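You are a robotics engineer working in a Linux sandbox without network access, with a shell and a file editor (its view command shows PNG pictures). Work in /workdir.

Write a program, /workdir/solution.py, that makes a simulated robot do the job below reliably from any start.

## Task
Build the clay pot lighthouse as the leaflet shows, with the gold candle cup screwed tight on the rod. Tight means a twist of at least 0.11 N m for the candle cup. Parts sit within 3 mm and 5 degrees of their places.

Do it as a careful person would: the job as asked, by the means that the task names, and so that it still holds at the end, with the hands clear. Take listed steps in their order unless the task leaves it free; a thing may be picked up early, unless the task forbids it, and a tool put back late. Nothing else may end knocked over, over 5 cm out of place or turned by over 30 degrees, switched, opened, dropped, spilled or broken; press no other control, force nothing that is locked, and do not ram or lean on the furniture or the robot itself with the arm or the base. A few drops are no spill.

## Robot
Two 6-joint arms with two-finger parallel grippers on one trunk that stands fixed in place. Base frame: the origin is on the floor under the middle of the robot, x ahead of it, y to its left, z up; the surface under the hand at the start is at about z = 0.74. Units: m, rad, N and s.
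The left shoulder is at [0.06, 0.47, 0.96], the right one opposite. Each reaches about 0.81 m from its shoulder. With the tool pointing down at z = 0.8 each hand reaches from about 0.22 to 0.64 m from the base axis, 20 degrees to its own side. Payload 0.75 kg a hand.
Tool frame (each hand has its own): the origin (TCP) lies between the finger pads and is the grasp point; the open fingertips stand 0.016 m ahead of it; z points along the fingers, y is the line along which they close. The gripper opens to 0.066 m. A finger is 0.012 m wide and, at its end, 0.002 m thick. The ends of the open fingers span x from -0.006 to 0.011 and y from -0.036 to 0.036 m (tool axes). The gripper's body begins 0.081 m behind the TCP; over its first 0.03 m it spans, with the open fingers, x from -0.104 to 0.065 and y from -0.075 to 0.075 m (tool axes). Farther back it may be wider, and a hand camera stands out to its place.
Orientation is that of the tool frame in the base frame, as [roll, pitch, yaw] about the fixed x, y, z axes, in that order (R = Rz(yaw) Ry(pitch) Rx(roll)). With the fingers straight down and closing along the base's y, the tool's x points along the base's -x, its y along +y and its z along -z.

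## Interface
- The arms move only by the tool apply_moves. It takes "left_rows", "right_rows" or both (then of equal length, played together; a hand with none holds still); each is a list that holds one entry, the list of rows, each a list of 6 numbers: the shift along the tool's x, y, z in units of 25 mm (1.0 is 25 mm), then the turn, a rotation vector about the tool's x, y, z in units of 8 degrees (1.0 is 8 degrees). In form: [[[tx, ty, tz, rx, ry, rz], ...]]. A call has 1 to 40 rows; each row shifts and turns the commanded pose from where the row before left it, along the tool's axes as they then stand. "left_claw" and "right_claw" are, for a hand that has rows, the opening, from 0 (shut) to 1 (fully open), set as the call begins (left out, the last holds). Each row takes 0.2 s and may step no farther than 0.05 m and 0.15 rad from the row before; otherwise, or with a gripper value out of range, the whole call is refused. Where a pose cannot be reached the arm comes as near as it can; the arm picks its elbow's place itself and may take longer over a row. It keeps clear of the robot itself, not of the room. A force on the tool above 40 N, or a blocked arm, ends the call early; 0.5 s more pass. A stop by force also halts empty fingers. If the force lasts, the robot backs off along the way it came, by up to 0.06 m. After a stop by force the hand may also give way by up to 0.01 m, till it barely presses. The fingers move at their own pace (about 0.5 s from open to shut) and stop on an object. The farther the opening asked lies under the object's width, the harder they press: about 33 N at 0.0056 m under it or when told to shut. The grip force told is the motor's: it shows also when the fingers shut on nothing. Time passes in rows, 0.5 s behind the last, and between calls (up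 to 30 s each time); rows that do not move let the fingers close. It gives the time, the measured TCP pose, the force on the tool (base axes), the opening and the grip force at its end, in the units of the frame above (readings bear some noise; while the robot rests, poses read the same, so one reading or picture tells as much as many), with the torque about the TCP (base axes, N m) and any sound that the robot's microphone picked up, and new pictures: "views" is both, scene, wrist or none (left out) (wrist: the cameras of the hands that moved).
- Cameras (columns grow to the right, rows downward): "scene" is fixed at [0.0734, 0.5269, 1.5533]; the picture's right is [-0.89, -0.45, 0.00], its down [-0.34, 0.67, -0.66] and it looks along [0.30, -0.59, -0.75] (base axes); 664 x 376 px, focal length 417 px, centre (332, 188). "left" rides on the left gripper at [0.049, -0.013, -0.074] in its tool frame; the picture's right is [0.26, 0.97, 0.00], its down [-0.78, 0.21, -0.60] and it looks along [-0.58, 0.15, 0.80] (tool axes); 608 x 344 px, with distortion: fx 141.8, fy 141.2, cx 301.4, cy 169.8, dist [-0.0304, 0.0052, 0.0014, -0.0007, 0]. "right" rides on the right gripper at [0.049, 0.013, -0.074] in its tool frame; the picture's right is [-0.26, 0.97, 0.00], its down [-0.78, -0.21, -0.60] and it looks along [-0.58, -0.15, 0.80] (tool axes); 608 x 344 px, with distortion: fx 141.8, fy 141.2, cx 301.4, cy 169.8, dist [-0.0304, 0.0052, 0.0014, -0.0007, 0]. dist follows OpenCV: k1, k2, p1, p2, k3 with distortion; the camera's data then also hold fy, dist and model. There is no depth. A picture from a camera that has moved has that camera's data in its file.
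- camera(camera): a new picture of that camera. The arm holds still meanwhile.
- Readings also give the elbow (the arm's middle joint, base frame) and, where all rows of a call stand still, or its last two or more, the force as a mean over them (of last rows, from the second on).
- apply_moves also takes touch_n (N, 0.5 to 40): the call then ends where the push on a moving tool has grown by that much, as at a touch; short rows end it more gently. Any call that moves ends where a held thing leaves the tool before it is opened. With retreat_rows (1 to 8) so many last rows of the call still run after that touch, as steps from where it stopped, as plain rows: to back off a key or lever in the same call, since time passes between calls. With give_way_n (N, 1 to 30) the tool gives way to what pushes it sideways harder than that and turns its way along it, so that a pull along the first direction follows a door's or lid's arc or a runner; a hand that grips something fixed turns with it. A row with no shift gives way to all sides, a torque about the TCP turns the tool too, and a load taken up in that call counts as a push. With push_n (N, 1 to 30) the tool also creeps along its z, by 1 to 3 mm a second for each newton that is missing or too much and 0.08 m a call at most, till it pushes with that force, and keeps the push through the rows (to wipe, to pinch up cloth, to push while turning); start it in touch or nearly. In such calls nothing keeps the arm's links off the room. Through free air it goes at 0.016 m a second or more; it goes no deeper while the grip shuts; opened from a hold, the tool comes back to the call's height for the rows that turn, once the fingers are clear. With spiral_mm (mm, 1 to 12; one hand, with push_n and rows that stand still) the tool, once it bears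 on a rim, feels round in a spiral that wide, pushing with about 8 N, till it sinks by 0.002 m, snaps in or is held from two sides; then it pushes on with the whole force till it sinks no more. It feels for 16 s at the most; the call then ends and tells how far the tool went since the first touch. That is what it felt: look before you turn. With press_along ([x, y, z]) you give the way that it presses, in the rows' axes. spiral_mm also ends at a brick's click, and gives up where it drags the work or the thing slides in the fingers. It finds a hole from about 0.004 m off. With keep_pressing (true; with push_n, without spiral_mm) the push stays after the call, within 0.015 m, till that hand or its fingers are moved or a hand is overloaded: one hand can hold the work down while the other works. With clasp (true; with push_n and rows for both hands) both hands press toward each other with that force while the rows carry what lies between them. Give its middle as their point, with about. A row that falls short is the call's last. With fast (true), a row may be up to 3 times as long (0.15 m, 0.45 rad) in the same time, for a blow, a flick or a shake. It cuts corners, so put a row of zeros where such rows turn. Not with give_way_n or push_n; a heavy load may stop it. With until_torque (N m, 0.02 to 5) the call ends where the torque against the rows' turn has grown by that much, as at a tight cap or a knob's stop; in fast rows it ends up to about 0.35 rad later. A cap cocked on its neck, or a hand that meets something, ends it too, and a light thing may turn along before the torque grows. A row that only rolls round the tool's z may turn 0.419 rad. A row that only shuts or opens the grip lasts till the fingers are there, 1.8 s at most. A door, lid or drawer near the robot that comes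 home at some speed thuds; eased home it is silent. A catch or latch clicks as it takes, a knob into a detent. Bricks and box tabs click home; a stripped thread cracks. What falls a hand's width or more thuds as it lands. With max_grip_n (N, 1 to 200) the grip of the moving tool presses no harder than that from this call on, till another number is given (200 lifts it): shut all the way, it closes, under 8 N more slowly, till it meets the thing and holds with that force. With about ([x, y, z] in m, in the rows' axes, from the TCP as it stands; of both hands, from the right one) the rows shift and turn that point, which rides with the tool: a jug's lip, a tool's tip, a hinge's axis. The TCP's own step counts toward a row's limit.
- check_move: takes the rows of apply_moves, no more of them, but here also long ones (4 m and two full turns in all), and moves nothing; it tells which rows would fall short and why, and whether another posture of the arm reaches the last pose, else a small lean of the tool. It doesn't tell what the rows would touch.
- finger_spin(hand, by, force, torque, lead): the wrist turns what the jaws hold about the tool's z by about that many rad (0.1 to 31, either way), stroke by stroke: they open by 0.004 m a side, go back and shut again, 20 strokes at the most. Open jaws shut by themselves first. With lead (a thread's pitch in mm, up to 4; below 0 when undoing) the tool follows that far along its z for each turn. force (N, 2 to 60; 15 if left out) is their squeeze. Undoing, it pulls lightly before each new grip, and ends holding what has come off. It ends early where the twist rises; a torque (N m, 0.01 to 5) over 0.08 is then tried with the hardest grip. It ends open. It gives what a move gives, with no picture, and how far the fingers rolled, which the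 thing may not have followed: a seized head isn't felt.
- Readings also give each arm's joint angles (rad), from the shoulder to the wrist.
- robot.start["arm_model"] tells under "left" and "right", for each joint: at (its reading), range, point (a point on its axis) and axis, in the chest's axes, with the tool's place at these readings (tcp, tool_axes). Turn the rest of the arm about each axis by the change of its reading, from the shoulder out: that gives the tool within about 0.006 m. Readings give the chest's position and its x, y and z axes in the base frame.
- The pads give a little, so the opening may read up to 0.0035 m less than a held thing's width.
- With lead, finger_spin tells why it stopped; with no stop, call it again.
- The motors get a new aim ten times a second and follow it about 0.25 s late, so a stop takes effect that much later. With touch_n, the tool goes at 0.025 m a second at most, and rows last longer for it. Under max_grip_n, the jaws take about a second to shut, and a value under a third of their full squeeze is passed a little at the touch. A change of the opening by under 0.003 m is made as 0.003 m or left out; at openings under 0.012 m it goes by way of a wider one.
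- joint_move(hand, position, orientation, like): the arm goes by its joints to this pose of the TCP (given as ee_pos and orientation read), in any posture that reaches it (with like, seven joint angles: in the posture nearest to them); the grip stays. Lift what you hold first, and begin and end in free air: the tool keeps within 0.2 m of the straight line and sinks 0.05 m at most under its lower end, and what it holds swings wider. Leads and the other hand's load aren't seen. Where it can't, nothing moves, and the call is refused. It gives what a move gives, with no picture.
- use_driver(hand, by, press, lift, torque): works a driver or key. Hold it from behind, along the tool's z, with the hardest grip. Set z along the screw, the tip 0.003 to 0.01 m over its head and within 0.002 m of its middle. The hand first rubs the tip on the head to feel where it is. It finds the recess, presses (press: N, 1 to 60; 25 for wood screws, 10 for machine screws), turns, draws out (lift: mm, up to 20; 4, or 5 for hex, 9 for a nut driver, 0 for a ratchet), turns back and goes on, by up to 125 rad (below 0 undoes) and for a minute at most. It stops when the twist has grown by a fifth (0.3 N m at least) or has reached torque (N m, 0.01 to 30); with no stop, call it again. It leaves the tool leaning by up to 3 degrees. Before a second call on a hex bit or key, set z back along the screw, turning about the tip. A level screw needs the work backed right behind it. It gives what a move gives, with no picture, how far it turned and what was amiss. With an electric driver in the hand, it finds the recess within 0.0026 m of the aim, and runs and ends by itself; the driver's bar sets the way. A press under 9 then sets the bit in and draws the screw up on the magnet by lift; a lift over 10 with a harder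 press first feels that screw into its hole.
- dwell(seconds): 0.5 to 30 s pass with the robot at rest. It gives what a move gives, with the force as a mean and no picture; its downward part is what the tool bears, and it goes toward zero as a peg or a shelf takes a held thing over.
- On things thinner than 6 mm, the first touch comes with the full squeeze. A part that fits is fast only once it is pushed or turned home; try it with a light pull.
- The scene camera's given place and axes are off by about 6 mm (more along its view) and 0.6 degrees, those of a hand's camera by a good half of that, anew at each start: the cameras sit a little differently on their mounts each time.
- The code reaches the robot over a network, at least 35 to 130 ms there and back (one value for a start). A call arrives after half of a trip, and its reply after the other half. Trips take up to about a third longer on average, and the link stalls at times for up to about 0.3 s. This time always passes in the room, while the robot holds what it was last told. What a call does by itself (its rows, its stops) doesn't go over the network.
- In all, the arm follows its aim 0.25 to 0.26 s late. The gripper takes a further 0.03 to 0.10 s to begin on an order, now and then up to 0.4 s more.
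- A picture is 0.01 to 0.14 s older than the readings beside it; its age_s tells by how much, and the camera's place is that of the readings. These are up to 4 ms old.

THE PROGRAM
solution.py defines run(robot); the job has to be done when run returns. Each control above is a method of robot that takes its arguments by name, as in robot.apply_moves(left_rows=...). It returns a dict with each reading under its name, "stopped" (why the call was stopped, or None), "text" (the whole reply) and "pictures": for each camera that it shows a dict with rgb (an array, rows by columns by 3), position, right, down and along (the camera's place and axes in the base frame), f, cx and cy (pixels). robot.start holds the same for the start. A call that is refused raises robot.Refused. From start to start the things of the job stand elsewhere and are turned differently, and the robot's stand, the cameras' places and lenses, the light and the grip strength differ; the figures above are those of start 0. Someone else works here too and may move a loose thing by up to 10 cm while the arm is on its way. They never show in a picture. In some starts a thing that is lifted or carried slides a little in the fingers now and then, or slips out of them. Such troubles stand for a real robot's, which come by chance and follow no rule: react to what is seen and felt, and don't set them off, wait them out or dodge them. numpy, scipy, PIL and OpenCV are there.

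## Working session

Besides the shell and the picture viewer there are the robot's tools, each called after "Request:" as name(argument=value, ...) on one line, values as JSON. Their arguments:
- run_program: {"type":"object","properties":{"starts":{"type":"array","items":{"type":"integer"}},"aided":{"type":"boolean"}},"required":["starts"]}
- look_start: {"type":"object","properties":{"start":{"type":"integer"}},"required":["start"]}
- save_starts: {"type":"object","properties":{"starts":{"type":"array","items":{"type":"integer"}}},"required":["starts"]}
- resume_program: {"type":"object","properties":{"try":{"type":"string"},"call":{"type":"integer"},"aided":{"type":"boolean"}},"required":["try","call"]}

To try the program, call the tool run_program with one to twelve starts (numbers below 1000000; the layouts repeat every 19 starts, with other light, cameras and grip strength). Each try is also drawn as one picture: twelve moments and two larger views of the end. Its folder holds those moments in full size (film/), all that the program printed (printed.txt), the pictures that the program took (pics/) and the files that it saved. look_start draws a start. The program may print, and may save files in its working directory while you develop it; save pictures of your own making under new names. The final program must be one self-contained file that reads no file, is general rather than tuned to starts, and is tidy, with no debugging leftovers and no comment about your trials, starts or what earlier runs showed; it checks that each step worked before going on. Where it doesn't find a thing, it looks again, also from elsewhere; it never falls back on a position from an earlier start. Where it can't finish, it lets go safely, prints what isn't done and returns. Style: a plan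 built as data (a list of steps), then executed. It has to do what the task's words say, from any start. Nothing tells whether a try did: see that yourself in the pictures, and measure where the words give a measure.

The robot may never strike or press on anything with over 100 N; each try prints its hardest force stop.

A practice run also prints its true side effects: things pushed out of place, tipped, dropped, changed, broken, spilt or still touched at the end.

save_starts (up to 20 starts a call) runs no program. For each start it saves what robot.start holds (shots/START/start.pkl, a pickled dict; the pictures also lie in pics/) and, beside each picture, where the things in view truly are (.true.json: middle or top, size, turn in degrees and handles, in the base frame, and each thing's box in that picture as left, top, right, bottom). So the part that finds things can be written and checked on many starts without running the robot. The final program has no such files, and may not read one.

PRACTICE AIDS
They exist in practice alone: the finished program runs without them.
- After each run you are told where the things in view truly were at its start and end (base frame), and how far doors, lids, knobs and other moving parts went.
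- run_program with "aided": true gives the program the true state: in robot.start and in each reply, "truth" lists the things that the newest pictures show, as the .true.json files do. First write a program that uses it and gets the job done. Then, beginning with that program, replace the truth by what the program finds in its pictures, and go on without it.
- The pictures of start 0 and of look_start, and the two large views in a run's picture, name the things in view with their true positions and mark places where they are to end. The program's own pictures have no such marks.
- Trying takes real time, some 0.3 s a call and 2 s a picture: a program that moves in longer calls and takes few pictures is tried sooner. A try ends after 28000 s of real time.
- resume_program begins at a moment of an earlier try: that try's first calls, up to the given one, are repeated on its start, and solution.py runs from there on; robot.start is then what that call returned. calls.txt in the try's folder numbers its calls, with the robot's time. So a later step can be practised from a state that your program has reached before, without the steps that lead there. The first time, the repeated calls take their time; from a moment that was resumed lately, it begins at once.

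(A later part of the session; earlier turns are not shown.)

View /workdir/tmp/m0.png

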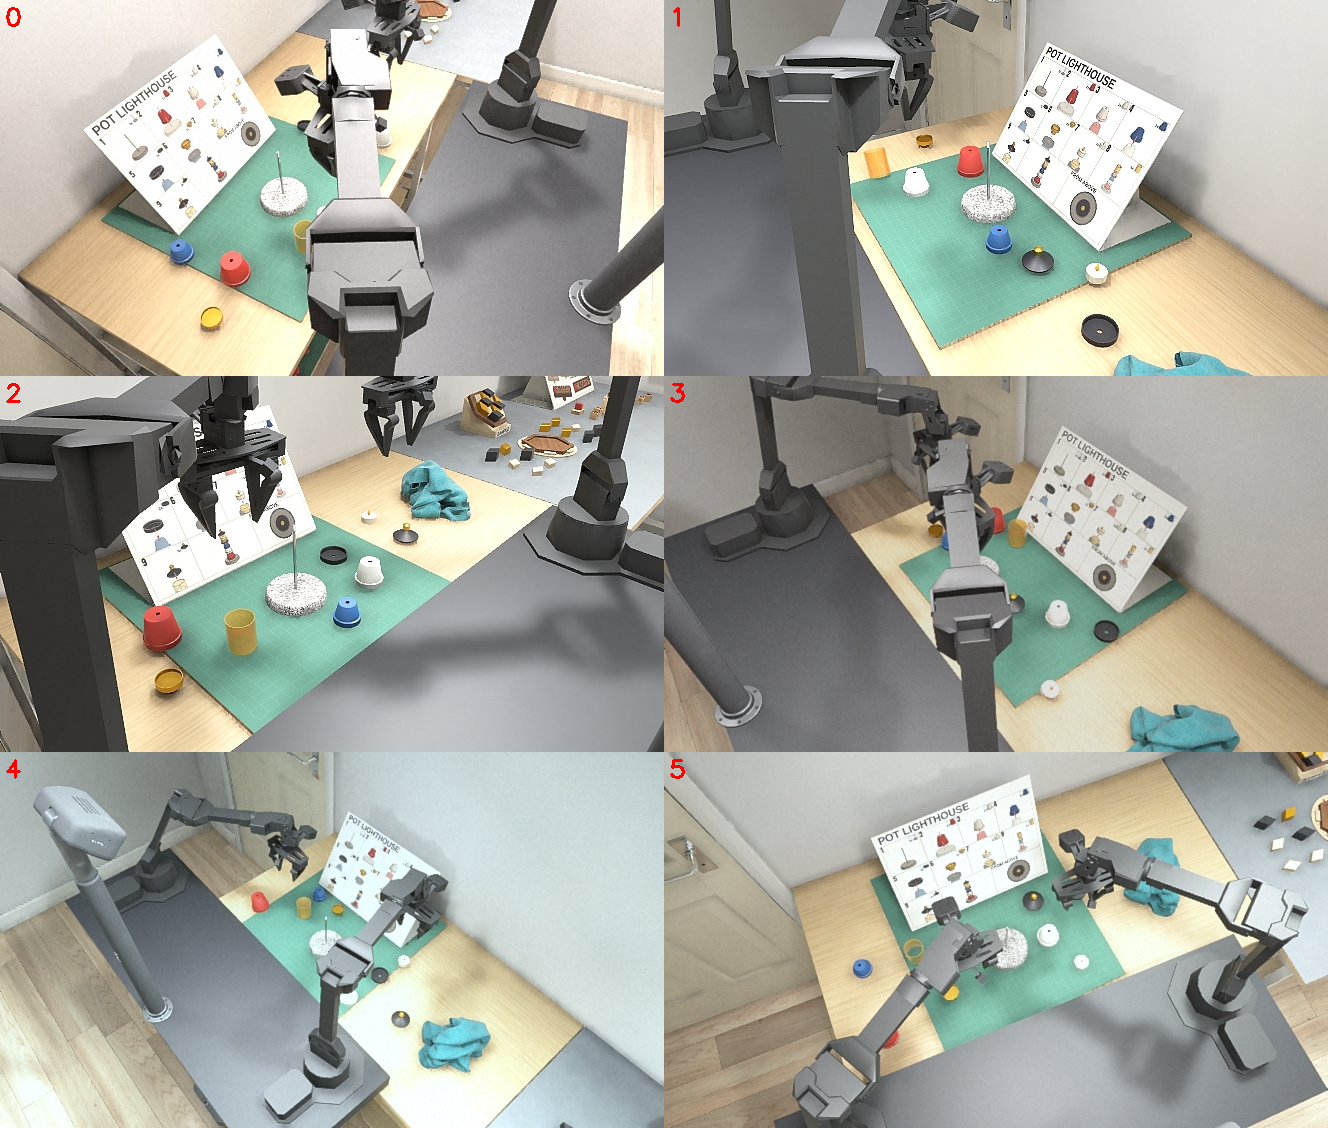

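View /workdir/tmp/m1.png

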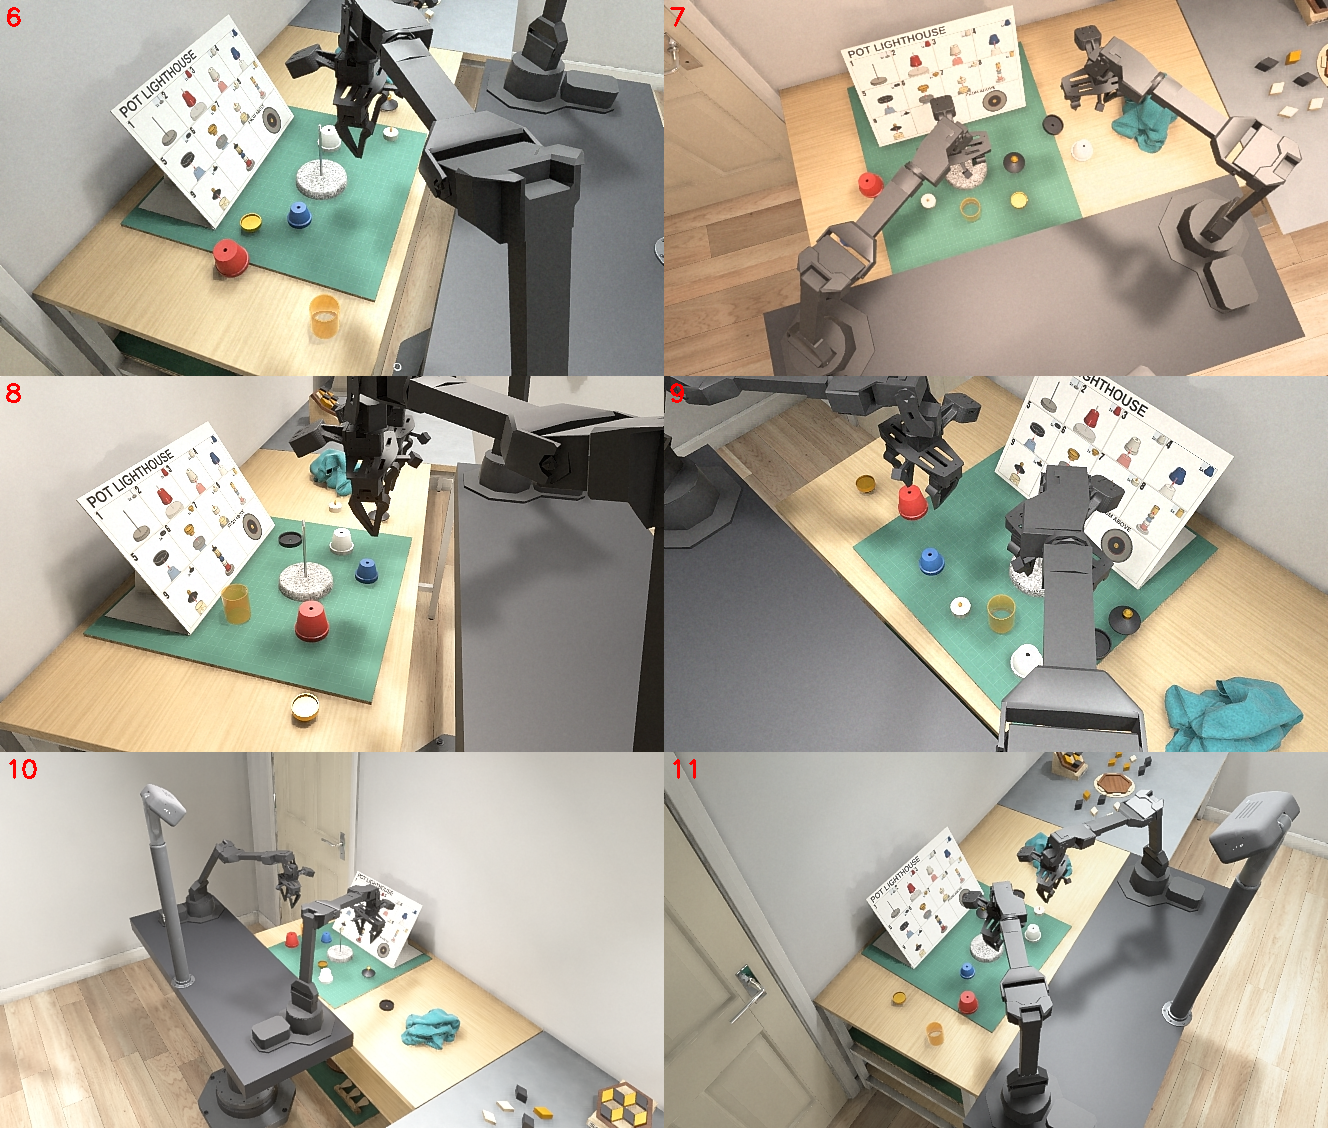

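View /workdir/tmp/m2.png

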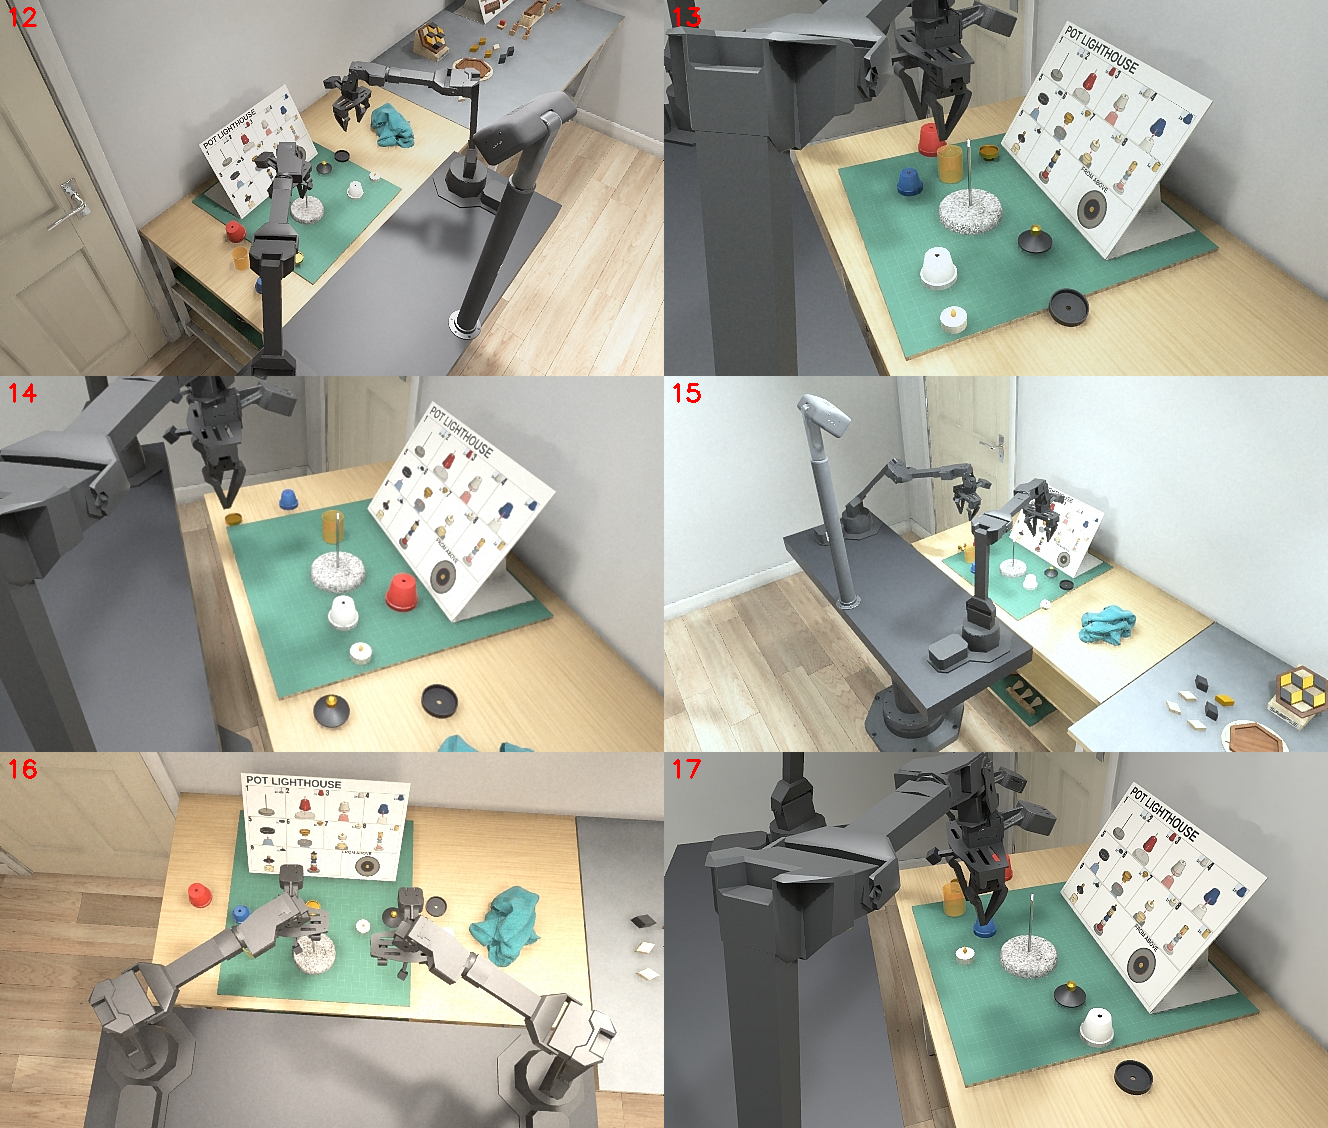

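```bash
cd /workdir; python3 - <<'E'
import json
short={'lighthouse base':'base','large red pot':'red','medium white pot':'white','small blue pot':'blue','gallery saucer':'saucer','battery candle':'candle','lantern tube':'tube','lighthouse roof':'roof','candle cup':'cup','lighthouse project board':'board','lighthouse leaflet':'leaf'}
extra=set()
for i in range(19):
    T={}
    for c in ['scene','left','right']:
        for t in json.load(open(f'/workdir/shots/{i}/pics/000_{c}.true.json'))['things']: T[t['name']]=t
    s=f'{i}: '
    for n,t in T.items():
        if n in short and 'size' in t:
            s+=f"{short[n]}({t['centre'][0]:.2f},{t['centre'][1]:.2f}"+(f",T{t['tilt']}" if t['tilt'] else '')+(f",z{t['foot_top_z'][0]},y{t['yaw']}" if short[n]=='board' else '')+') '
        else: extra.add(str(t))
    print(s)
for e in list(extra)[:10]: print(e)
E
```

```text
0: base(0.48,-0.01) red(0.46,0.22) white(0.35,-0.32) blue(0.59,0.24) saucer(0.56,-0.27,T15) candle(0.36,-0.01) tube(0.36,0.09) roof(0.44,-0.21) cup(0.44,0.33) board(0.56,-0.01,z0.74,y-90.0) 
1: base(0.48,0.02) red(0.51,0.17) white(0.36,0.15) blue(0.43,-0.11) saucer(0.47,-0.36) candle(0.54,-0.27) tube(0.31,0.26,T20) roof(0.47,-0.19) cup(0.47,0.34) board(0.51,-0.01,z0.74,y-90.0) leaf(0.68,-0.01) 
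2: base(0.42,-0.04) red(0.50,0.20) white(0.36,-0.18) blue(0.31,-0.06) saucer(0.47,-0.20) candle(0.53,-0.39) tube(0.39,0.12) roof(0.41,-0.38) cup(0.40,0.25) board(0.51,-0.04,z0.74,y-91.0) leaf(0.68,-0.05) 
3: base(0.41,0.09) red(0.55,0.22) white(0.48,-0.15) blue(0.41,0.23) saucer(0.55,-0.25) candle(0.34,-0.29,T18) tube(0.57,0.13) roof(0.42,-0.05) cup(0.40,0.29) board(0.54,-0.01,z0.74,y-89.0) leaf(0.71,-0.01) 
4: base(0.37,-0.10) red(0.30,0.20,T12) white(0.29,-0.30) blue(0.50,0.09) saucer(0.43,-0.31) candle(0.53,-0.32) tube(0.41,0.07) roof(0.36,-0.47) cup(0.50,-0.01) board(0.47,-0.07,z0.74,y-87.0) leaf(0.65,-0.06) 
5: base(0.39,-0.06) red(0.28,0.32) white(0.38,-0.18) blue(0.48,0.32) saucer(0.47,-0.31) candle(0.27,-0.23) tube(0.46,0.17) roof(0.49,-0.18) cup(0.33,0.12) board(0.47,-0.05,z0.74,y-87.0) leaf(0.64,-0.04) 
6: base(0.48,-0.06) red(0.56,0.22,T13) white(0.51,-0.19) blue(0.48,0.07) saucer(0.50,-0.32) candle(0.37,-0.27) tube(0.35,0.27) roof(0.41,-0.41) cup(0.57,0.12) board(0.56,-0.06,z0.74,y-90.0) leaf(0.73,-0.06) 
7: base(0.41,0.04) red(0.43,0.30) white(0.37,-0.28) blue(0.32,0.39) saucer(0.46,-0.22,T16) candle(0.35,0.16) tube(0.29,0.06) roof(0.39,-0.09) cup(0.28,-0.07) board(0.46,0.04,z0.74,y-90.0) leaf(0.63,0.04) 
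8: base(0.49,-0.04) red(0.44,0.10) white(0.44,-0.19) blue(0.36,-0.09) saucer(0.57,-0.20) candle(0.51,-0.40) tube(0.59,0.09) roof(0.38,-0.38) cup(0.40,0.27) board(0.57,-0.04,z0.74,y-93.0) leaf(0.74,-0.05) 
9: base(0.48,-0.10) red(0.41,0.20) white(0.32,-0.22) blue(0.34,0.06) saucer(0.44,-0.28) candle(0.31,-0.05) tube(0.35,-0.13) roof(0.51,-0.29) cup(0.38,0.33) board(0.52,-0.06,z0.74,y-93.0) leaf(0.69,-0.07) 
10: base(0.48,-0.09) red(0.34,0.10) white(0.32,-0.21) blue(0.49,0.04) saucer(0.44,-0.47) candle(0.32,-0.06) tube(0.43,0.13) roof(0.50,-0.28) cup(0.36,-0.13) board(0.51,-0.10,z0.74,y-86.0) leaf(0.69,-0.09) 
11: base(0.45,0.03) red(0.38,0.25) white(0.34,-0.10) blue(0.46,0.15) saucer(0.48,-0.25,T11) candle(0.37,-0.22) tube(0.41,0.40) roof(0.55,-0.11) cup(0.59,0.35) board(0.53,0.02,z0.74,y-93.0) 
12: base(0.45,-0.09) red(0.57,0.15,T14) white(0.37,-0.26) blue(0.35,0.23) saucer(0.53,-0.38) candle(0.36,-0.37) tube(0.47,0.21) roof(0.54,-0.28) cup(0.34,0.10) board(0.53,-0.12,z0.74,y-88.0) leaf(0.70,-0.12) 
13: base(0.45,0.03) red(0.47,0.28) white(0.33,-0.10) blue(0.38,0.15) saucer(0.47,-0.25,T12) candle(0.31,-0.20) tube(0.47,0.16) roof(0.51,-0.10) cup(0.57,0.18) board(0.53,0.02,z0.74,y-94.0) leaf(0.70,0.01) 
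14: base(0.48,-0.01) red(0.57,-0.13) white(0.44,-0.14) blue(0.46,0.31) saucer(0.53,-0.36) candle(0.44,-0.23) tube(0.52,0.12) roof(0.36,-0.32) cup(0.30,0.27) board(0.56,-0.01,z0.74,y-90.0) 
15: base(0.49,-0.13) red(0.49,0.12) white(0.47,-0.26) blue(0.36,-0.04) saucer(0.59,-0.35) candle(0.43,-0.40,T26) tube(0.39,0.05) roof(0.59,-0.26) cup(0.41,0.14,T51) board(0.57,-0.13,z0.74,y-89.0) leaf(0.74,-0.12) 
16: base(0.36,0.10) red(0.51,0.43) white(0.43,-0.26) blue(0.46,0.31) saucer(0.52,-0.24) candle(0.44,-0.03) tube(0.36,0.27) roof(0.48,-0.11) cup(0.48,0.11) board(0.51,0.09,z0.74,y-90.0) leaf(0.68,0.09) 
17: base(0.48,0.04) red(0.53,0.39) white(0.52,-0.18) blue(0.42,0.16) saucer(0.54,-0.28) candle(0.35,0.08) tube(0.37,0.26) roof(0.52,-0.09) cup(0.41,0.35) board(0.56,0.04,z0.74,y-90.0) leaf(0.73,0.04) 
18: base(0.43,-0.01) red(0.49,0.21) white(0.38,-0.13) blue(0.42,0.33) saucer(0.42,-0.34) candle(0.29,-0.04) tube(0.41,0.19) roof(0.51,-0.24) cup(0.32,0.26,T41) board(0.51,-0.01,z0.74,y-90.0) leaf(0.68,-0.01) 
{'name': 'teal t-shirt', 'centre': [0.428, -0.639, 0.772], 'corners': [[0.306, -0.618, 0.741], [0.395, -0.727, 0.758], [0.537, -0.654, 0.769], [0.414, -0.529, 0.753]], 'top_z': 0.838, 'own_corners': [[0.403, -0.666, 0.741], [0.413, -0.607, 0.741], [0.398, -0.548, 0.741], [0.472, -0.683, 0.741]], 'lies_open': 0.19, 'neck': [0.443, -0.615, 0.801], 'box': [170, 47, 246, 148]}
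{'name': 'teal t-shirt', 'centre': [0.478, -0.539, 0.772], 'corners': [[0.356, -0.518, 0.741], [0.445, -0.627, 0.758], [0.587, -0.554, 0.769], [0.464, -0.429, 0.753]], 'top_z': 0.838, 'own_corners': [[0.453, -0.566, 0.741], [0.463, -0.507, 0.741], [0.448, -0.448, 0.741], [0.522, -0.583, 0.741]], 'lies_open': 0.19, 'neck': [0.493, -0.515, 0.801], 'box': [164, 130, 234, 207]}
{'name': 'teal t-shirt', 'centre': [0.428, -0.538, 0.772], 'corners': [[0.306, -0.518, 0.741], [0.395, -0.627, 0.758], [0.537, -0.554, 0.769], [0.414, -0.429, 0.753]], 'top_z': 0.838, 'own_corners': [[0.403, -0.566, 0.741], [0.414, -0.507, 0.741], [0.398, -0.448, 0.741], [0.473, -0.583, 0.741]], 'lies_open': 0.19, 'neck': [0.443, -0.515, 0.801], 'box': [152, 121, 227, 205]}
{'name': 'teal t-shirt', 'centre': [0.478, -0.688, 0.772], 'corners': [[0.356, -0.668, 0.741], [0.446, -0.777, 0.758], [0.587, -0.704, 0.769], [0.464, -0.579, 0.753]], 'top_z': 0.838, 'own_corners': [[0.453, -0.716, 0.741], [0.464, -0.657, 0.741], [0.448, -0.598, 0.741], [0.523, -0.733, 0.741]], 'lies_open': 0.19, 'neck': [0.493, -0.665, 0.801], 'box': [117, 107, 204, 201]}
{'name': 'teal t-shirt', 'centre': [0.428, -0.489, 0.772], 'corners': [[0.306, -0.468, 0.741], [0.395, -0.577, 0.758], [0.537, -0.504, 0.769], [0.414, -0.379, 0.753]], 'top_z': 0.838, 'own_corners': [[0.403, -0.516, 0.741], [0.413, -0.457, 0.741], [0.398, -0.398, 0.741], [0.472, -0.533, 0.741]], 'lies_open': 0.19, 'neck': [0.443, -0.465, 0.801], 'box': [184, 87, 255, 178]}
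{'name': 'teal t-shirt', 'centre': [0.528, -0.639, 0.772], 'corners': [[0.406, -0.618, 0.741], [0.495, -0.727, 0.758], [0.637, -0.654, 0.769], [0.514, -0.529, 0.753]], 'top_z': 0.838, 'own_corners': [[0.503, -0.666, 0.741], [0.513, -0.607, 0.741], [0.498, -0.548, 0.741], [0.572, -0.683, 0.741]], 'lies_open': 0.19, 'neck': [0.543, -0.615, 0.801], 'box': [195, 92, 259, 169]}
{'name': 'teal t-shirt', 'centre': [0.478, -0.639, 0.772], 'corners': [[0.356, -0.618, 0.741], [0.445, -0.727, 0.758], [0.587, -0.654, 0.769], [0.464, -0.529, 0.753]], 'top_z': 0.838, 'own_corners': [[0.453, -0.666, 0.741], [0.463, -0.607, 0.741], [0.448, -0.548, 0.741], [0.522, -0.683, 0.741]], 'lies_open': 0.19, 'neck': [0.493, -0.615, 0.801], 'box': [145, 111, 218, 193]}
```

```bash
cd /workdir; mkdir -p dev; cat > dev/lib0.py <<'E'
import numpy as np, pickle, time
from scipy.spatial.transform import Rotation as Rot
DOWN=np.diag([-1.,1,-1])
def rz(a): return Rot.from_rotvec([0,0,a]).as_matrix()
def ry(a): return Rot.from_rotvec([0,a,0]).as_matrix()
def rx(a): return Rot.from_rotvec([a,0,0]).as_matrix()
class Bot:
    def __init__(s,robot):
        s.r=robot; s.last=robot.start; s.log=[]
        s.cmd={h:s.pose(h) for h in('left','right')}
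        s.rec('start',robot.start)
    def rec(s,tag,r):
        s.last=r
        s.log.append((tag,dict(r),{h:(s.cmd[h][0].copy(),s.cmd[h][1].copy()) for h in s.cmd}))
        return r
    def pose(s,h,r=None):
        r=r or s.last
        return np.array(r[h+'_ee_pos']),Rot.from_euler('xyz',r[h+'_orientation']).as_matrix()
    def rows(s,h,p,R,step=0.03,rstep=0.12,pad=0):
        p0,R0=s.cmd[h]; p=np.array(p,float)
        w=Rot.from_matrix(R0.T@R).as_rotvec()
        n=int(max(1,np.ceil(np.linalg.norm(p-p0)/step),np.ceil(np.linalg.norm(w)/rstep)))
        rows=[];Rc=R0
        for i in range(n):
            rows.append([*(Rc.T@(p-p0)/n/0.025),*(w/n/np.radians(8))]); Rc=Rc@Rot.from_rotvec(w/n).as_matrix()
        return [[float(v) for v in r] for r in rows]+[[0.]*6]*pad
    def move(s,h,p,R=None,claw=None,step=0.03,pad=0,tag='move',**kw):
        R=s.cmd[h][1] if R is None else R
        rows=s.rows(h,p,R,step,pad=pad)
        if claw is not None: kw[h+'_claw']=claw
        for i in range(0,len(rows),40):
            r=s.r.apply_moves(**{h+'_rows':[rows[i:i+40]]},**kw)
        s.cmd[h]=(np.array(p,float),R)
        s.rec(tag,r)
        q,Q=s.pose(h)
        print(tag,h,'cmd',np.round(p,4),'err',np.round((q-p)*1e3,1),'rot',np.round(np.degrees(Rot.from_matrix(Q@R.T).as_rotvec()),1),'F',r[h+'_contact_force'],'w',r[h+'_width'],r['stopped'])
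        return r
    def cam(s,c,tag='cam'):
        r=s.r.camera(camera=c)
        s.log.append((tag,dict(r),{h:(s.cmd[h][0].copy(),s.cmd[h][1].copy()) for h in s.cmd}))
        return r
    def save(s): pickle.dump(s.log,open('log.pkl','wb'))
E
cat dev/lib0.py > solution.py; cat >> solution.py <<'E'
def run(robot):
    b=Bot(robot)
    try:
        b.move('right',[0.35,-0.35,1.05],DOWN)
        r=b.move('left',[0.45,0.0,1.02],DOWN,views='wrist',pad=2)
        print(r['text']); print(r.keys())
        for y in (0.09,-0.02,-0.1):
            for x,z in((0.64,0.99),(0.585,0.88)):
                b.move('left',[0.6,y,1.0],ry(-0.5)@DOWN)
                b.move('left',[x,y,z+(0.06 if x<0.6 else 0)],ry(-0.5)@DOWN,views='both',pad=2)
        b.move('left',[0.45,0.0,1.05],DOWN)
        b.move('left',[0.40,0.0,0.93],DOWN,views='both',pad=2)
        r=b.cam('left'); print(r['text'], r.keys())
        b.move('left',[0.46,0.22,0.95],DOWN,views='both',pad=2)
        b.move('left',[0.46,0.22,0.84],DOWN,views='both',pad=2)
        b.move('left',[0.44,0.33,0.84],DOWN,views='both',pad=2)
        b.move('left',[0.44,0.33,0.80],DOWN,views='both',pad=2)
        b.move('left',[0.36,0.33,0.80],DOWN,views='both',pad=2)
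    finally:
        b.save()
E
```

```text
(no output)
```

Request:
run_program(starts=[0], aided=true)

```text
start 0: the program ran to its end; ended at 31 s after 22 calls; force stops 0; side effects: none; picture: runs/003_start0/film.png
truly, at the start (base frame, m): lighthouse base middle [0.48, -0.008, 0.83], turned -90.0 degrees; large red pot middle [0.46, 0.223, 0.777], turned -122.0 degrees; medium white pot middle [0.347, -0.324, 0.764], turned -108.0 degrees; small blue pot middle [0.595, 0.239, 0.769], turned -84.0 degrees; gallery saucer middle [0.563, -0.274, 0.754], turned 21.0 degrees; battery candle middle [0.361, -0.005, 0.765], turned 52.0 degrees; lantern tube middle [0.361, 0.087, 0.779], turned 3.0 degrees; lighthouse roof middle [0.443, -0.208, 0.77], turned 10.0 degrees; candle cup middle [0.441, 0.329, 0.751], turned -174.0 degrees; lighthouse project board middle [0.56, -0.008, 0.744], turned -90.0 degrees
truly, at the end (base frame, m): lighthouse base middle [0.48, -0.008, 0.83], turned -90.0 degrees; large red pot middle [0.46, 0.223, 0.777], turned -122.0 degrees; medium white pot middle [0.347, -0.324, 0.764], turned -108.0 degrees; small blue pot middle [0.595, 0.239, 0.769], turned -84.0 degrees; gallery saucer middle [0.563, -0.274, 0.754], turned 21.0 degrees; battery candle middle [0.361, -0.005, 0.765], turned 52.0 degrees; lantern tube middle [0.361, 0.087, 0.779], turned 3.0 degrees; lighthouse roof middle [0.443, -0.208, 0.77], turned 10.0 degrees; candle cup middle [0.441, 0.329, 0.751], turned -174.0 degrees; teal t-shirt middle [0.528, -0.539, 0.772], its own corners (two of the hem, then the upper outer ends) [[0.503, -0.566, 0.741], [0.513, -0.507, 0.741], [0.498, -0.448, 0.741], [0.572, -0.583, 0.741]], the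 middle of its top edge [0.543, -0.515, 0.801], 19% lying open
ch, approached as far as the arm can', 'right_ee_pos', 'right_orientation', 'right_contact_force', 'right_moment', 'right_width', 'right_grasp_force', 'right_joint angles', 'right_elbow', "left joints allow a turn about the tool's z of", 'chest position', 'chest axes', 'truth', 'pictures'])
move left cmd [0.6  0.09 1.  ] err [-73.7  36.5   5.4] rot [0.8 2.  0.1] F [11.2, -10.7, 3.2] w 0.0661 None
move left cmd [0.64 0.09 0.99] err [-73.6  37.3  24.4] rot [-0.3  0.6 -0.1] F [-12.7, 10.2, -4.9] w 0.0661 None
move left cmd [0.6  0.09 1.  ] err [-71.3  36.6   3.3] rot [0.8 1.9 0.2] F [10.9, -9.9, 2.8] w 0.0661 None
move left cmd [0.585 0.09  0.94 ] err [-73.9  39.9   7.8] rot [0.9 1.8 0.1] F [10.2, -8.5, 0.7] w 0.0661 None
move left cmd [ 0.6  -0.02  1.  ] err [-78.1  64.   11. ] rot [-0.3  0.2  0.2] F [-4.8, 5.8, -0.9] w 0.0661 None
move left cmd [ 0.64 -0.02  0.99] err [-118.2   63.4   20.2] rot [-0.3  0.3 -0. ] F [-4.6, 3.3, -0.6] w 0.0661 None
move left cmd [ 0.6  -0.02  1.  ] err [-115.9   62.5   -4.7] rot [ 1.4  1.8 -0. ] F [10.8, -14.4, 3.4] w 0.0661 None
move left cmd [ 0.585 -0.02   0.94 ] err [-117.6   63.9   -1.6] rot [1.4 1.7 0.1] F [8.9, -13.0, 1.2] w 0.0661 None
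move left cmd [ 0.6 -0.1  1. ] err [-123.   100.    -6.4] rot [-0.4 -0.1  0.2] F [-2.9, 6.7, -0.6] w 0.0661 None
move left cmd [ 0.64 -0.1   0.99] err [-162.8   99.6   -0.8] rot [-0.1  0.2 -0.1] F [-3.0, 4.4, -0.5] w 0.0661 None
move left cmd [ 0.6 -0.1  1. ] err [-160.5  101.   -26.4] rot [2.2 1.8 0. ] F [7.3, -11.2, 1.6] w 0.0661 None
move left cmd [ 0.585 -0.1    0.94 ] err [-161.3  102.   -20.8] rot [1.7 1.4 0.1] F [6.2, -10.7, -0.6] w 0.0661 None
move left cmd [0.45 0.   1.05] err [-160.3   95.7  -12.1] rot [ 0.7  0.1 -0.3] F [4.9, -9.2, 2.2] w 0.0661 None
move left cmd [0.4  0.   0.93] err [-157.8  100.6   -0.6] rot [ 0.1 -0.  -0.3] F [3.3, -5.3, 2.8] w 0.0661 None
taken dict_keys(['stopped', 'text', 'taken', 'truth', 'pictures'])
move left cmd [0.46 0.22 0.95] err [-158.    96.7   -4.6] rot [-0.2  0.5 -0.4] F [5.4, -5.0, -1.1] w 0.0661 None
move left cmd [0.46 0.22 0.84] err [-158.    97.4    3.1] rot [-0.9 -0.5 -0.2] F [0.9, -1.1, 3.6] w 0.0661 None
move left cmd [0.44 0.33 0.84] err [-161.6   97.8   -3.5] rot [-0.7  0.8 -0.4] F [6.9, -0.9, -2.5] w 0.0661 None
move left cmd [0.44 0.33 0.8 ] err [-156.7   98.1    1.9] rot [-1.  -0.6 -0.3] F [1.9, -1.1, 3.8] w 0.0661 None
move left cmd [0.36 0.33 0.8 ] err [-135.3   99.9   -3. ] rot [-0.7  0.6 -0.3] F [8.0, 0.4, -3.9] w 0.0661 None
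```

```bash
cd /workdir; ls runs/003_start0 runs/003_start0/pics | head -80; head -c 3500 runs/003_start0/printed.txt; echo; cat runs/003_start0/calls.txt | cut -c1-200 | head -8; python3 - <<'E'
import pickle
L=pickle.load(open('/workdir/runs/003_start0/log.pkl','rb'))
for tag,r,c in L[3:8]:
    print({k:v for k,v in r.items() if k not in('pictures','truth','text') and not k.startswith('right') and not k.startswith('chest')})
E
```

```text
runs/003_start0:
calls.txt
film
film.png
log.pkl
pics
printed.txt
solution.py

runs/003_start0/pics:
000_left.json
000_left.png
000_right.json
000_right.png
000_scene.json
000_scene.png
002_left.json
002_left.png
005_left.json
005_left.png
005_scene.json
005_scene.png
007_left.json
007_left.png
007_scene.json
007_scene.png
009_left.json
009_left.png
009_scene.json
009_scene.png
011_left.json
011_left.png
011_scene.json
011_scene.png
013_left.json
013_left.png
013_scene.json
013_scene.png
015_left.json
015_left.png
015_scene.json
015_scene.png
017_left.json
017_left.png
017_scene.json
017_scene.png
018_left.json
018_left.png
019_left.json
019_left.png
019_scene.json
019_scene.png
020_left.json
020_left.png
020_scene.json
020_scene.png
021_left.json
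021_left.png
021_scene.json
021_scene.png
022_left.json
022_left.png
022_scene.json
022_scene.png
023_left.json
023_left.png
023_scene.json
023_scene.png
move right cmd [ 0.35 -0.35  1.05] err [ 1.2  1.8 -5.8] rot [-0.1  0.8  0.2] F [5.8, 2.7, 3.3] w 0.0661 None
move left cmd [0.45 0.   1.02] err [-71.8  40.1  21.8] rot [ 0.3  0.4 -0. ] F [1.2, -0.6, 0.8] w 0.0661 None
clock: 3.7
left_ee_pos: [0.3782, 0.0401, 1.0418]
left_orientation: [3.136, -0.007, -3.142]
left_contact_force: [1.2, -0.6, 0.8]
left_moment: [0.16, 0.06, 0.0]
left_width: 0.0661
left_grasp_force: 0.0
left_joint angles: [0.932, 0.874, 0.0, 0.23, 0.003, 2.046, 0.934]
left_elbow: [0.2199, 0.2539, 1.1071]
left hand out of reach, approached as far as the arm can: row 5 (row 5: the arm is stretched; short by 0.027 m and 0.0 rad)
right_ee_pos: [0.3513, -0.3499, 1.0434]
right_orientation: [-3.141, -0.016, -3.14]
right_contact_force: [5.8, 4.0, 2.5]
right_moment: [-0.08, 0.14, -0.02]
right_width: 0.0661
right_grasp_force: 0.0
right_joint angles: [0.387, -0.134, 0.0, 1.778, 0.005, 1.511, 0.386]
right_elbow: [0.0769, -0.4631, 1.2648]
left joints allow a turn about the tool's z of: [3.84, -2.094]
chest position: [-0.0001, 0.0001, 0.9601]
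chest axes: [[1.0, 0.0, 0.0], [0.0, 1.0, 0.0], [0.0, 0.0, 1.0]]
dict_keys(['stopped', 'text', 'clock', 'left_ee_pos', 'left_orientation', 'left_contact_force', 'left_moment', 'left_width', 'left_grasp_force', 'left_joint angles', 'left_elbow', 'left hand out of reach, approached as far as the arm can', 'right_ee_pos', 'right_orientation', 'right_contact_force', 'right_moment', 'right_width', 'right_grasp_force', 'right_joint angles', 'right_elbow', "left joints allow a turn about the tool's z of", 'chest position', 'chest axes', 'truth', 'pictures'])
move left cmd [0.6  0.09 1.  ] err [-73.7  36.5   5.4] rot [0.8 2.  0.1] F [11.2, -10.7, 3.2] w 0.0661 None
move left cmd [0.64 0.09 0.99] err [-73.6  37.3  24.4] rot [-0.3  0.6 -0.1] F [-12.7, 10.2, -4.9] w 0.0661 None
move left cmd [0.6  0.09 1.  ] err [-71.3  36.6   3.3] rot [0.8 1.9 0.2] F [10.9, -9.9, 2.8] w 0.0661 None
move left cmd [0.585 0.09  0.94 ] err [-73.9  39.9   7.8] rot [0.9 1.8 0.1] F [10.2, -8.5, 0.7] w 0.0661 None
move left cmd [ 0.6  -0.02  1.  ] err [-78.1  64.   11. ] rot [-0.3  0.2  0.2] F [-4.8, 5.8, -0.9] w 0.0661 None
move left cmd [ 0.64 -0.02  0.99] err [-118.2   63.4   20.2] rot [-0.3  0.3 -0. ] F [-4.6, 3.3, -0.6] w 0.0661 None
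move left cmd [ 0.6  -0.02  1.  ] err [-115.9   62.5   -4.7] rot [ 1.4  1.8 -0. ] F [10.8, -14.4, 3.4] w 0.0661 None
move left cmd [ 0.585 -0.02   0.94 ] err [-117.6   63.9   -1.6] rot [1.4 1.7 0.1] F [8.9, -13.0, 1.2] w 0.0661 None
move left cmd [ 0.6 -0.1  1. ] err [-123.   100.    -6.4] rot [-0.4 -0.1  0.2] F [-2.9, 6.7, -0.6] w 0.0661 None
move left cmd [ 0.64 -0.1   0.99] err [-162.8   99.6   -0.8] rot [-0.1  0.2 -0.1] F [-3.0, 4.4, -0.5] w 0.0661 None
move left cmd [ 0.6 -0.1  1. ] err [-160.5  101.   -26.4] rot [2.2 1.8 0. ] F [7.3, -11.2, 1.6] w 0.0661 None
move left cmd [ 0.585 -0.1    0.94 ] err [-161.3  102.   -20.8] rot [1.7 1.4 0.1] F [6.2, -10.7, -0.6] w 0.0661 None
move left cmd [0.45 0.   1.05] err [-160.3   95.7  -12.1] rot [ 0.7  0.1 -0.3] F [4.9, -9.2, 2.2] w 0.0661 None
move left cmd [0.4  0.   0.93] err [-157.8  100.6   -0.6] rot [ 0.1 -0.  -0.3] F [3.3, -5.3, 2.8] w 0.0661 None
taken dict_keys(['stopped', 'text', 'taken', 'truth', 'pictures'])
move left cmd [0.46 0.22 0.95] err [-158.    96.7   -4.6] rot [-0.2  0.5 -0.4] F [5.4, -5.0, -1.1] w 0.0661 None
move left cmd [0.46 0.22 0.84] err [-158.    97.4    3.1] rot [-0.9 -0.5 -0.2] F [0.9, -1.1, 3.6] w 0.0661 None
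move left cmd [0
1 1.8 s apply_moves
2 3.7 s apply_moves
3 5.4 s apply_moves
4 6.8 s apply_moves
5 7.8 s apply_moves
6 9.3 s apply_moves
7 10.8 s apply_moves
8 11.5 s apply_moves
{'stopped': None, 'clock': 5.4, 'left_ee_pos': [0.5263, 0.1265, 1.0054], 'left_orientation': [3.126, 0.465, 3.136], 'left_contact_force': [11.2, -10.7, 3.2], 'left_moment': [0.07, 0.18, 0.07], 'left_width': 0.0661, 'left_grasp_force': 0.0, 'left_joint angles': [0.742, 0.569, 0.0, 0.99, -0.333, 1.255, 0.792], 'left_elbow': [0.2159, 0.327, 1.181], "left joints allow a turn about the tool's z of": [3.84, -2.269]}
{'stopped': None, 'clock': 6.8, 'left_ee_pos': [0.5664, 0.1273, 1.0144], 'left_orientation': [-3.136, 0.49, -3.14], 'left_contact_force': [-12.7, 10.2, -4.9], 'left_mean force': [-11.88, 9.78, -5.0], 'left_moment': [-0.08, -0.16, -0.02], 'left_width': 0.0661, 'left_grasp_force': 0.0, 'left_joint angles': [0.691, 0.696, 0.0, 0.747, -0.311, 1.318, 0.71], 'left_elbow': [0.243, 0.318, 1.1522], "left joints allow a turn about the tool's z of": [3.665, -2.269]}
{'stopped': None, 'clock': 7.8, 'left_ee_pos': [0.5287, 0.1266, 1.0033], 'left_orientation': [3.126, 0.466, 3.137], 'left_contact_force': [10.9, -9.9, 2.8], 'left_moment': [0.12, 0.15, 0.06], 'left_width': 0.0661, 'left_grasp_force': 0.0, 'left_joint angles': [0.74, 0.574, 0.0, 0.988, -0.335, 1.25, 0.791], 'left_elbow': [0.2171, 0.326, 1.1789], "left joints allow a turn about the tool's z of": [3.84, -2.269]}
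{'stopped': None, 'clock': 9.3, 'left_ee_pos': [0.5111, 0.1299, 0.9478], 'left_orientation': [3.124, 0.468, 3.136], 'left_contact_force': [10.2, -8.5, 0.7], 'left_mean force': [9.38, -8.76, 0.91], 'left_moment': [0.08, 0.19, 0.06], 'left_width': 0.0661, 'left_grasp_force': 0.0, 'left_joint angles': [0.759, 0.536, 0.0, 1.241, -0.377, 1.056, 0.894], 'left_elbow': [0.2079, 0.3289, 1.188], "left joints allow a turn about the tool's z of": [3.84, -2.094]}
{'stopped': None, 'clock': 10.8, 'left_ee_pos': [0.5219, 0.044, 1.011], 'left_orientation': [-3.135, 0.497, -3.135], 'left_contact_force': [-4.8, 5.8, -0.9], 'left_moment': [-0.07, -0.13, -0.04], 'left_width': 0.0661, 'left_grasp_force': 0.1, 'left_joint angles': [0.859, 0.958, 0.0, 0.262, -0.367, 1.578, 0.796], 'left_elbow': [0.2429, 0.2581, 1.084], 'left hand out of reach, approached as far as the arm can': 'row 4 (row 4: the arm is stretched; short by 0.003 m and 0.0 rad)', "left joints allow a turn about the tool's z of": [3.84, -2.269]}
```

View /workdir/runs/003_start0/film.png

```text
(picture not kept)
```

```bash
cd /workdir; cat > dev/leaf.py <<'E'
import pickle, numpy as np, cv2
L=pickle.load(open('/workdir/runs/003_start0/log.pkl','rb'))
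def proj(p,P):
    d=P-p['position']; x=d@p['right'];y=d@p['down'];z=d@p['along']
    x=x/z;y=y/z
    if 'dist' in p:
        k1,k2,p1,p2,k3=p['dist'];r2=x*x+y*y;g=1+k1*r2+k2*r2*r2
        x,y=x*g+2*p1*x*y+p2*(r2+2*x*x),y*g+p1*(r2+2*y*y)+2*p2*x*y
    return p['cx']+p['f']*x,p['cy']+p.get('fy',p['f'])*y
u,v=np.meshgrid(np.linspace(0.25,-0.25,1000),np.linspace(0.37,-0.03,800))
n=np.array([0.193,0,0.265]);n/=np.linalg.norm(n)
P=np.array([0.734-0.0965,-0.008,0.749])+u[...,None]*np.array([0,1,0])+v[...,None]*n
k=0
for tag,r,c in L:
    if 'pictures' in r and 'left' in r['pictures'] and k<8:
        p=r['pictures']['left'];x,y=proj(p,P)
        cv2.imwrite(f'tmp/leaf{k}.png',cv2.remap(p['rgb'][:,:,::-1],x.astype('f4'),y.astype('f4'),cv2.INTER_CUBIC));k+=1
s=pickle.load(open('shots/13/start.pkl','rb'));p=s['pictures']['scene']
from scipy.spatial.transform import Rotation as R
Rm=R.from_euler('z',-4,degrees=True).as_matrix()
P=(P-np.array([0.734,-0.008,0]))@Rm.T+np.array([0.70,0.01,0])
x,y=proj(p,P)
cv2.imwrite(f'tmp/leafs.png',cv2.remap(p['rgb'][:,:,::-1],x.astype('f4'),y.astype('f4'),cv2.INTER_CUBIC))
E
python3 dev/leaf.py; ls tmp
```

```text
leaf0.png
leaf1.png
leaf2.png
leaf3.png
leaf4.png
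leaf5.png
leaf6.png
leaf7.png
leafs.png
m0.png
m1.png
m2.png
m3.png
```

View /workdir/tmp/leafs.png

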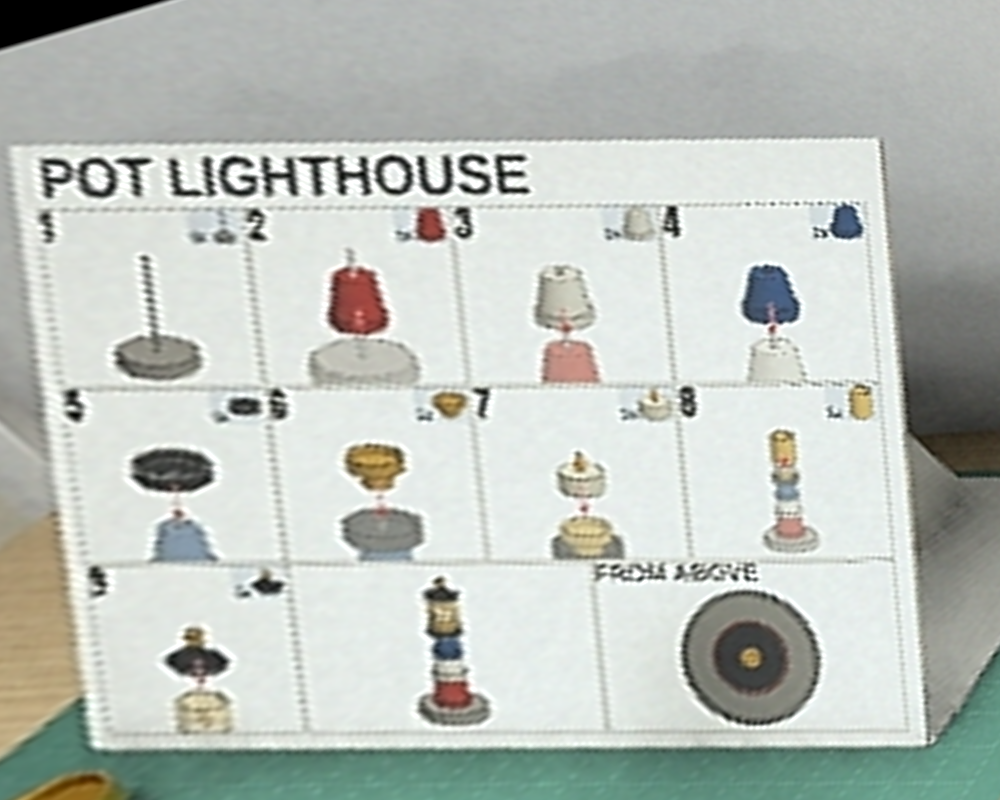

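View /workdir/tmp/leaf3.png

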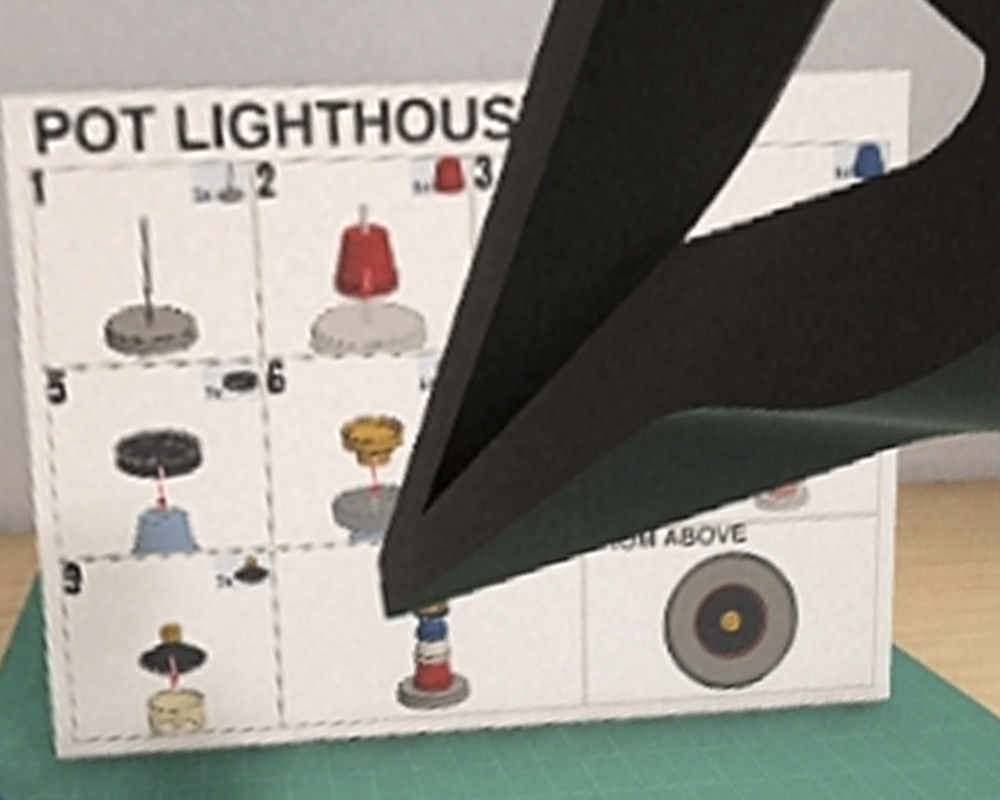

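```bash
cd /workdir; cat > dev/kinfit.py <<'E'
import pickle, numpy as np
from scipy.spatial.transform import Rotation as Rot
np.set_printoptions(precision=4,suppress=True,linewidth=150)
for st in (0,1,5):
  s=pickle.load(open(f'shots/{st}/start.pkl','rb'))
  for h in('left','right'):
    m=s['arm_model'][h]
    P=np.array(m['point']);A=np.array(m['axis']);tcp=np.array(m['tcp']);T=np.array(m['tool_axes']).T
    P=P.copy();A=A.copy()
    for j in range(7):
        R=Rot.from_rotvec(-A[j]*m['at'][j]).as_matrix(); c=P[j].copy()
        P[j+1:]=(P[j+1:]-c)@R.T+c; A[j+1:]=A[j+1:]@R.T; tcp=R@(tcp-c)+c; T=R@T
    if st==0: print(h,'\n',np.hstack([P,A]),'\n',T)
    print(P[3],P[5],tcp)
E
python3 dev/kinfit.py
```

```text
left 
 [[ 0.06    0.47   -0.048   0.      0.     -1.    ]
 [ 0.06    0.47    0.     -0.      1.      0.    ]
 [ 0.06    0.47    0.      0.      0.      0.    ]
 [ 0.1196  0.47    0.3    -0.      1.     -0.    ]
 [ 0.1196  0.47    0.5    -0.0002  0.     -1.    ]
 [ 0.1197  0.47    0.6    -0.0001  1.      0.0001]
 [ 0.1197  0.4699  0.7047 -0.0001  0.     -1.    ]] 
 [[ 1.      0.0008 -0.0007]
 [-0.0007  1.     -0.    ]
 [ 0.0007  0.      1.    ]]
[0.1196 0.47   0.3   ] [0.1197 0.47   0.6   ] [0.1196 0.4699 0.7997]
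right 
 [[ 0.06   -0.47   -0.0481  0.      0.      1.    ]
 [ 0.06   -0.47    0.     -0.      1.      0.    ]
 [ 0.06   -0.47    0.      0.      0.      0.    ]
 [ 0.1196 -0.47    0.3    -0.      1.     -0.    ]
 [ 0.1197 -0.47    0.5    -0.     -0.0001  1.    ]
 [ 0.1196 -0.47    0.6001 -0.      1.     -0.    ]
 [ 0.1196 -0.47    0.7049  0.0001  0.0001  1.    ]] 
 [[ 1.     -0.0008 -0.0007]
 [ 0.0009  1.      0.0001]
 [ 0.0008 -0.0001  1.    ]]
[ 0.1196 -0.47    0.3   ] [ 0.1196 -0.47    0.6001] [ 0.1195 -0.47    0.7999]
[0.1196 0.47   0.3   ] [0.1196 0.47   0.6   ] [0.1196 0.4699 0.7999]
[ 0.1196 -0.47    0.3001] [ 0.1197 -0.47    0.6   ] [ 0.1196 -0.4701  0.7997]
[0.1196 0.4699 0.3   ] [0.1196 0.4699 0.6   ] [0.1195 0.47   0.7997]
[ 0.1196 -0.47    0.3   ] [ 0.1196 -0.47    0.6   ] [ 0.1195 -0.47    0.7997]
```

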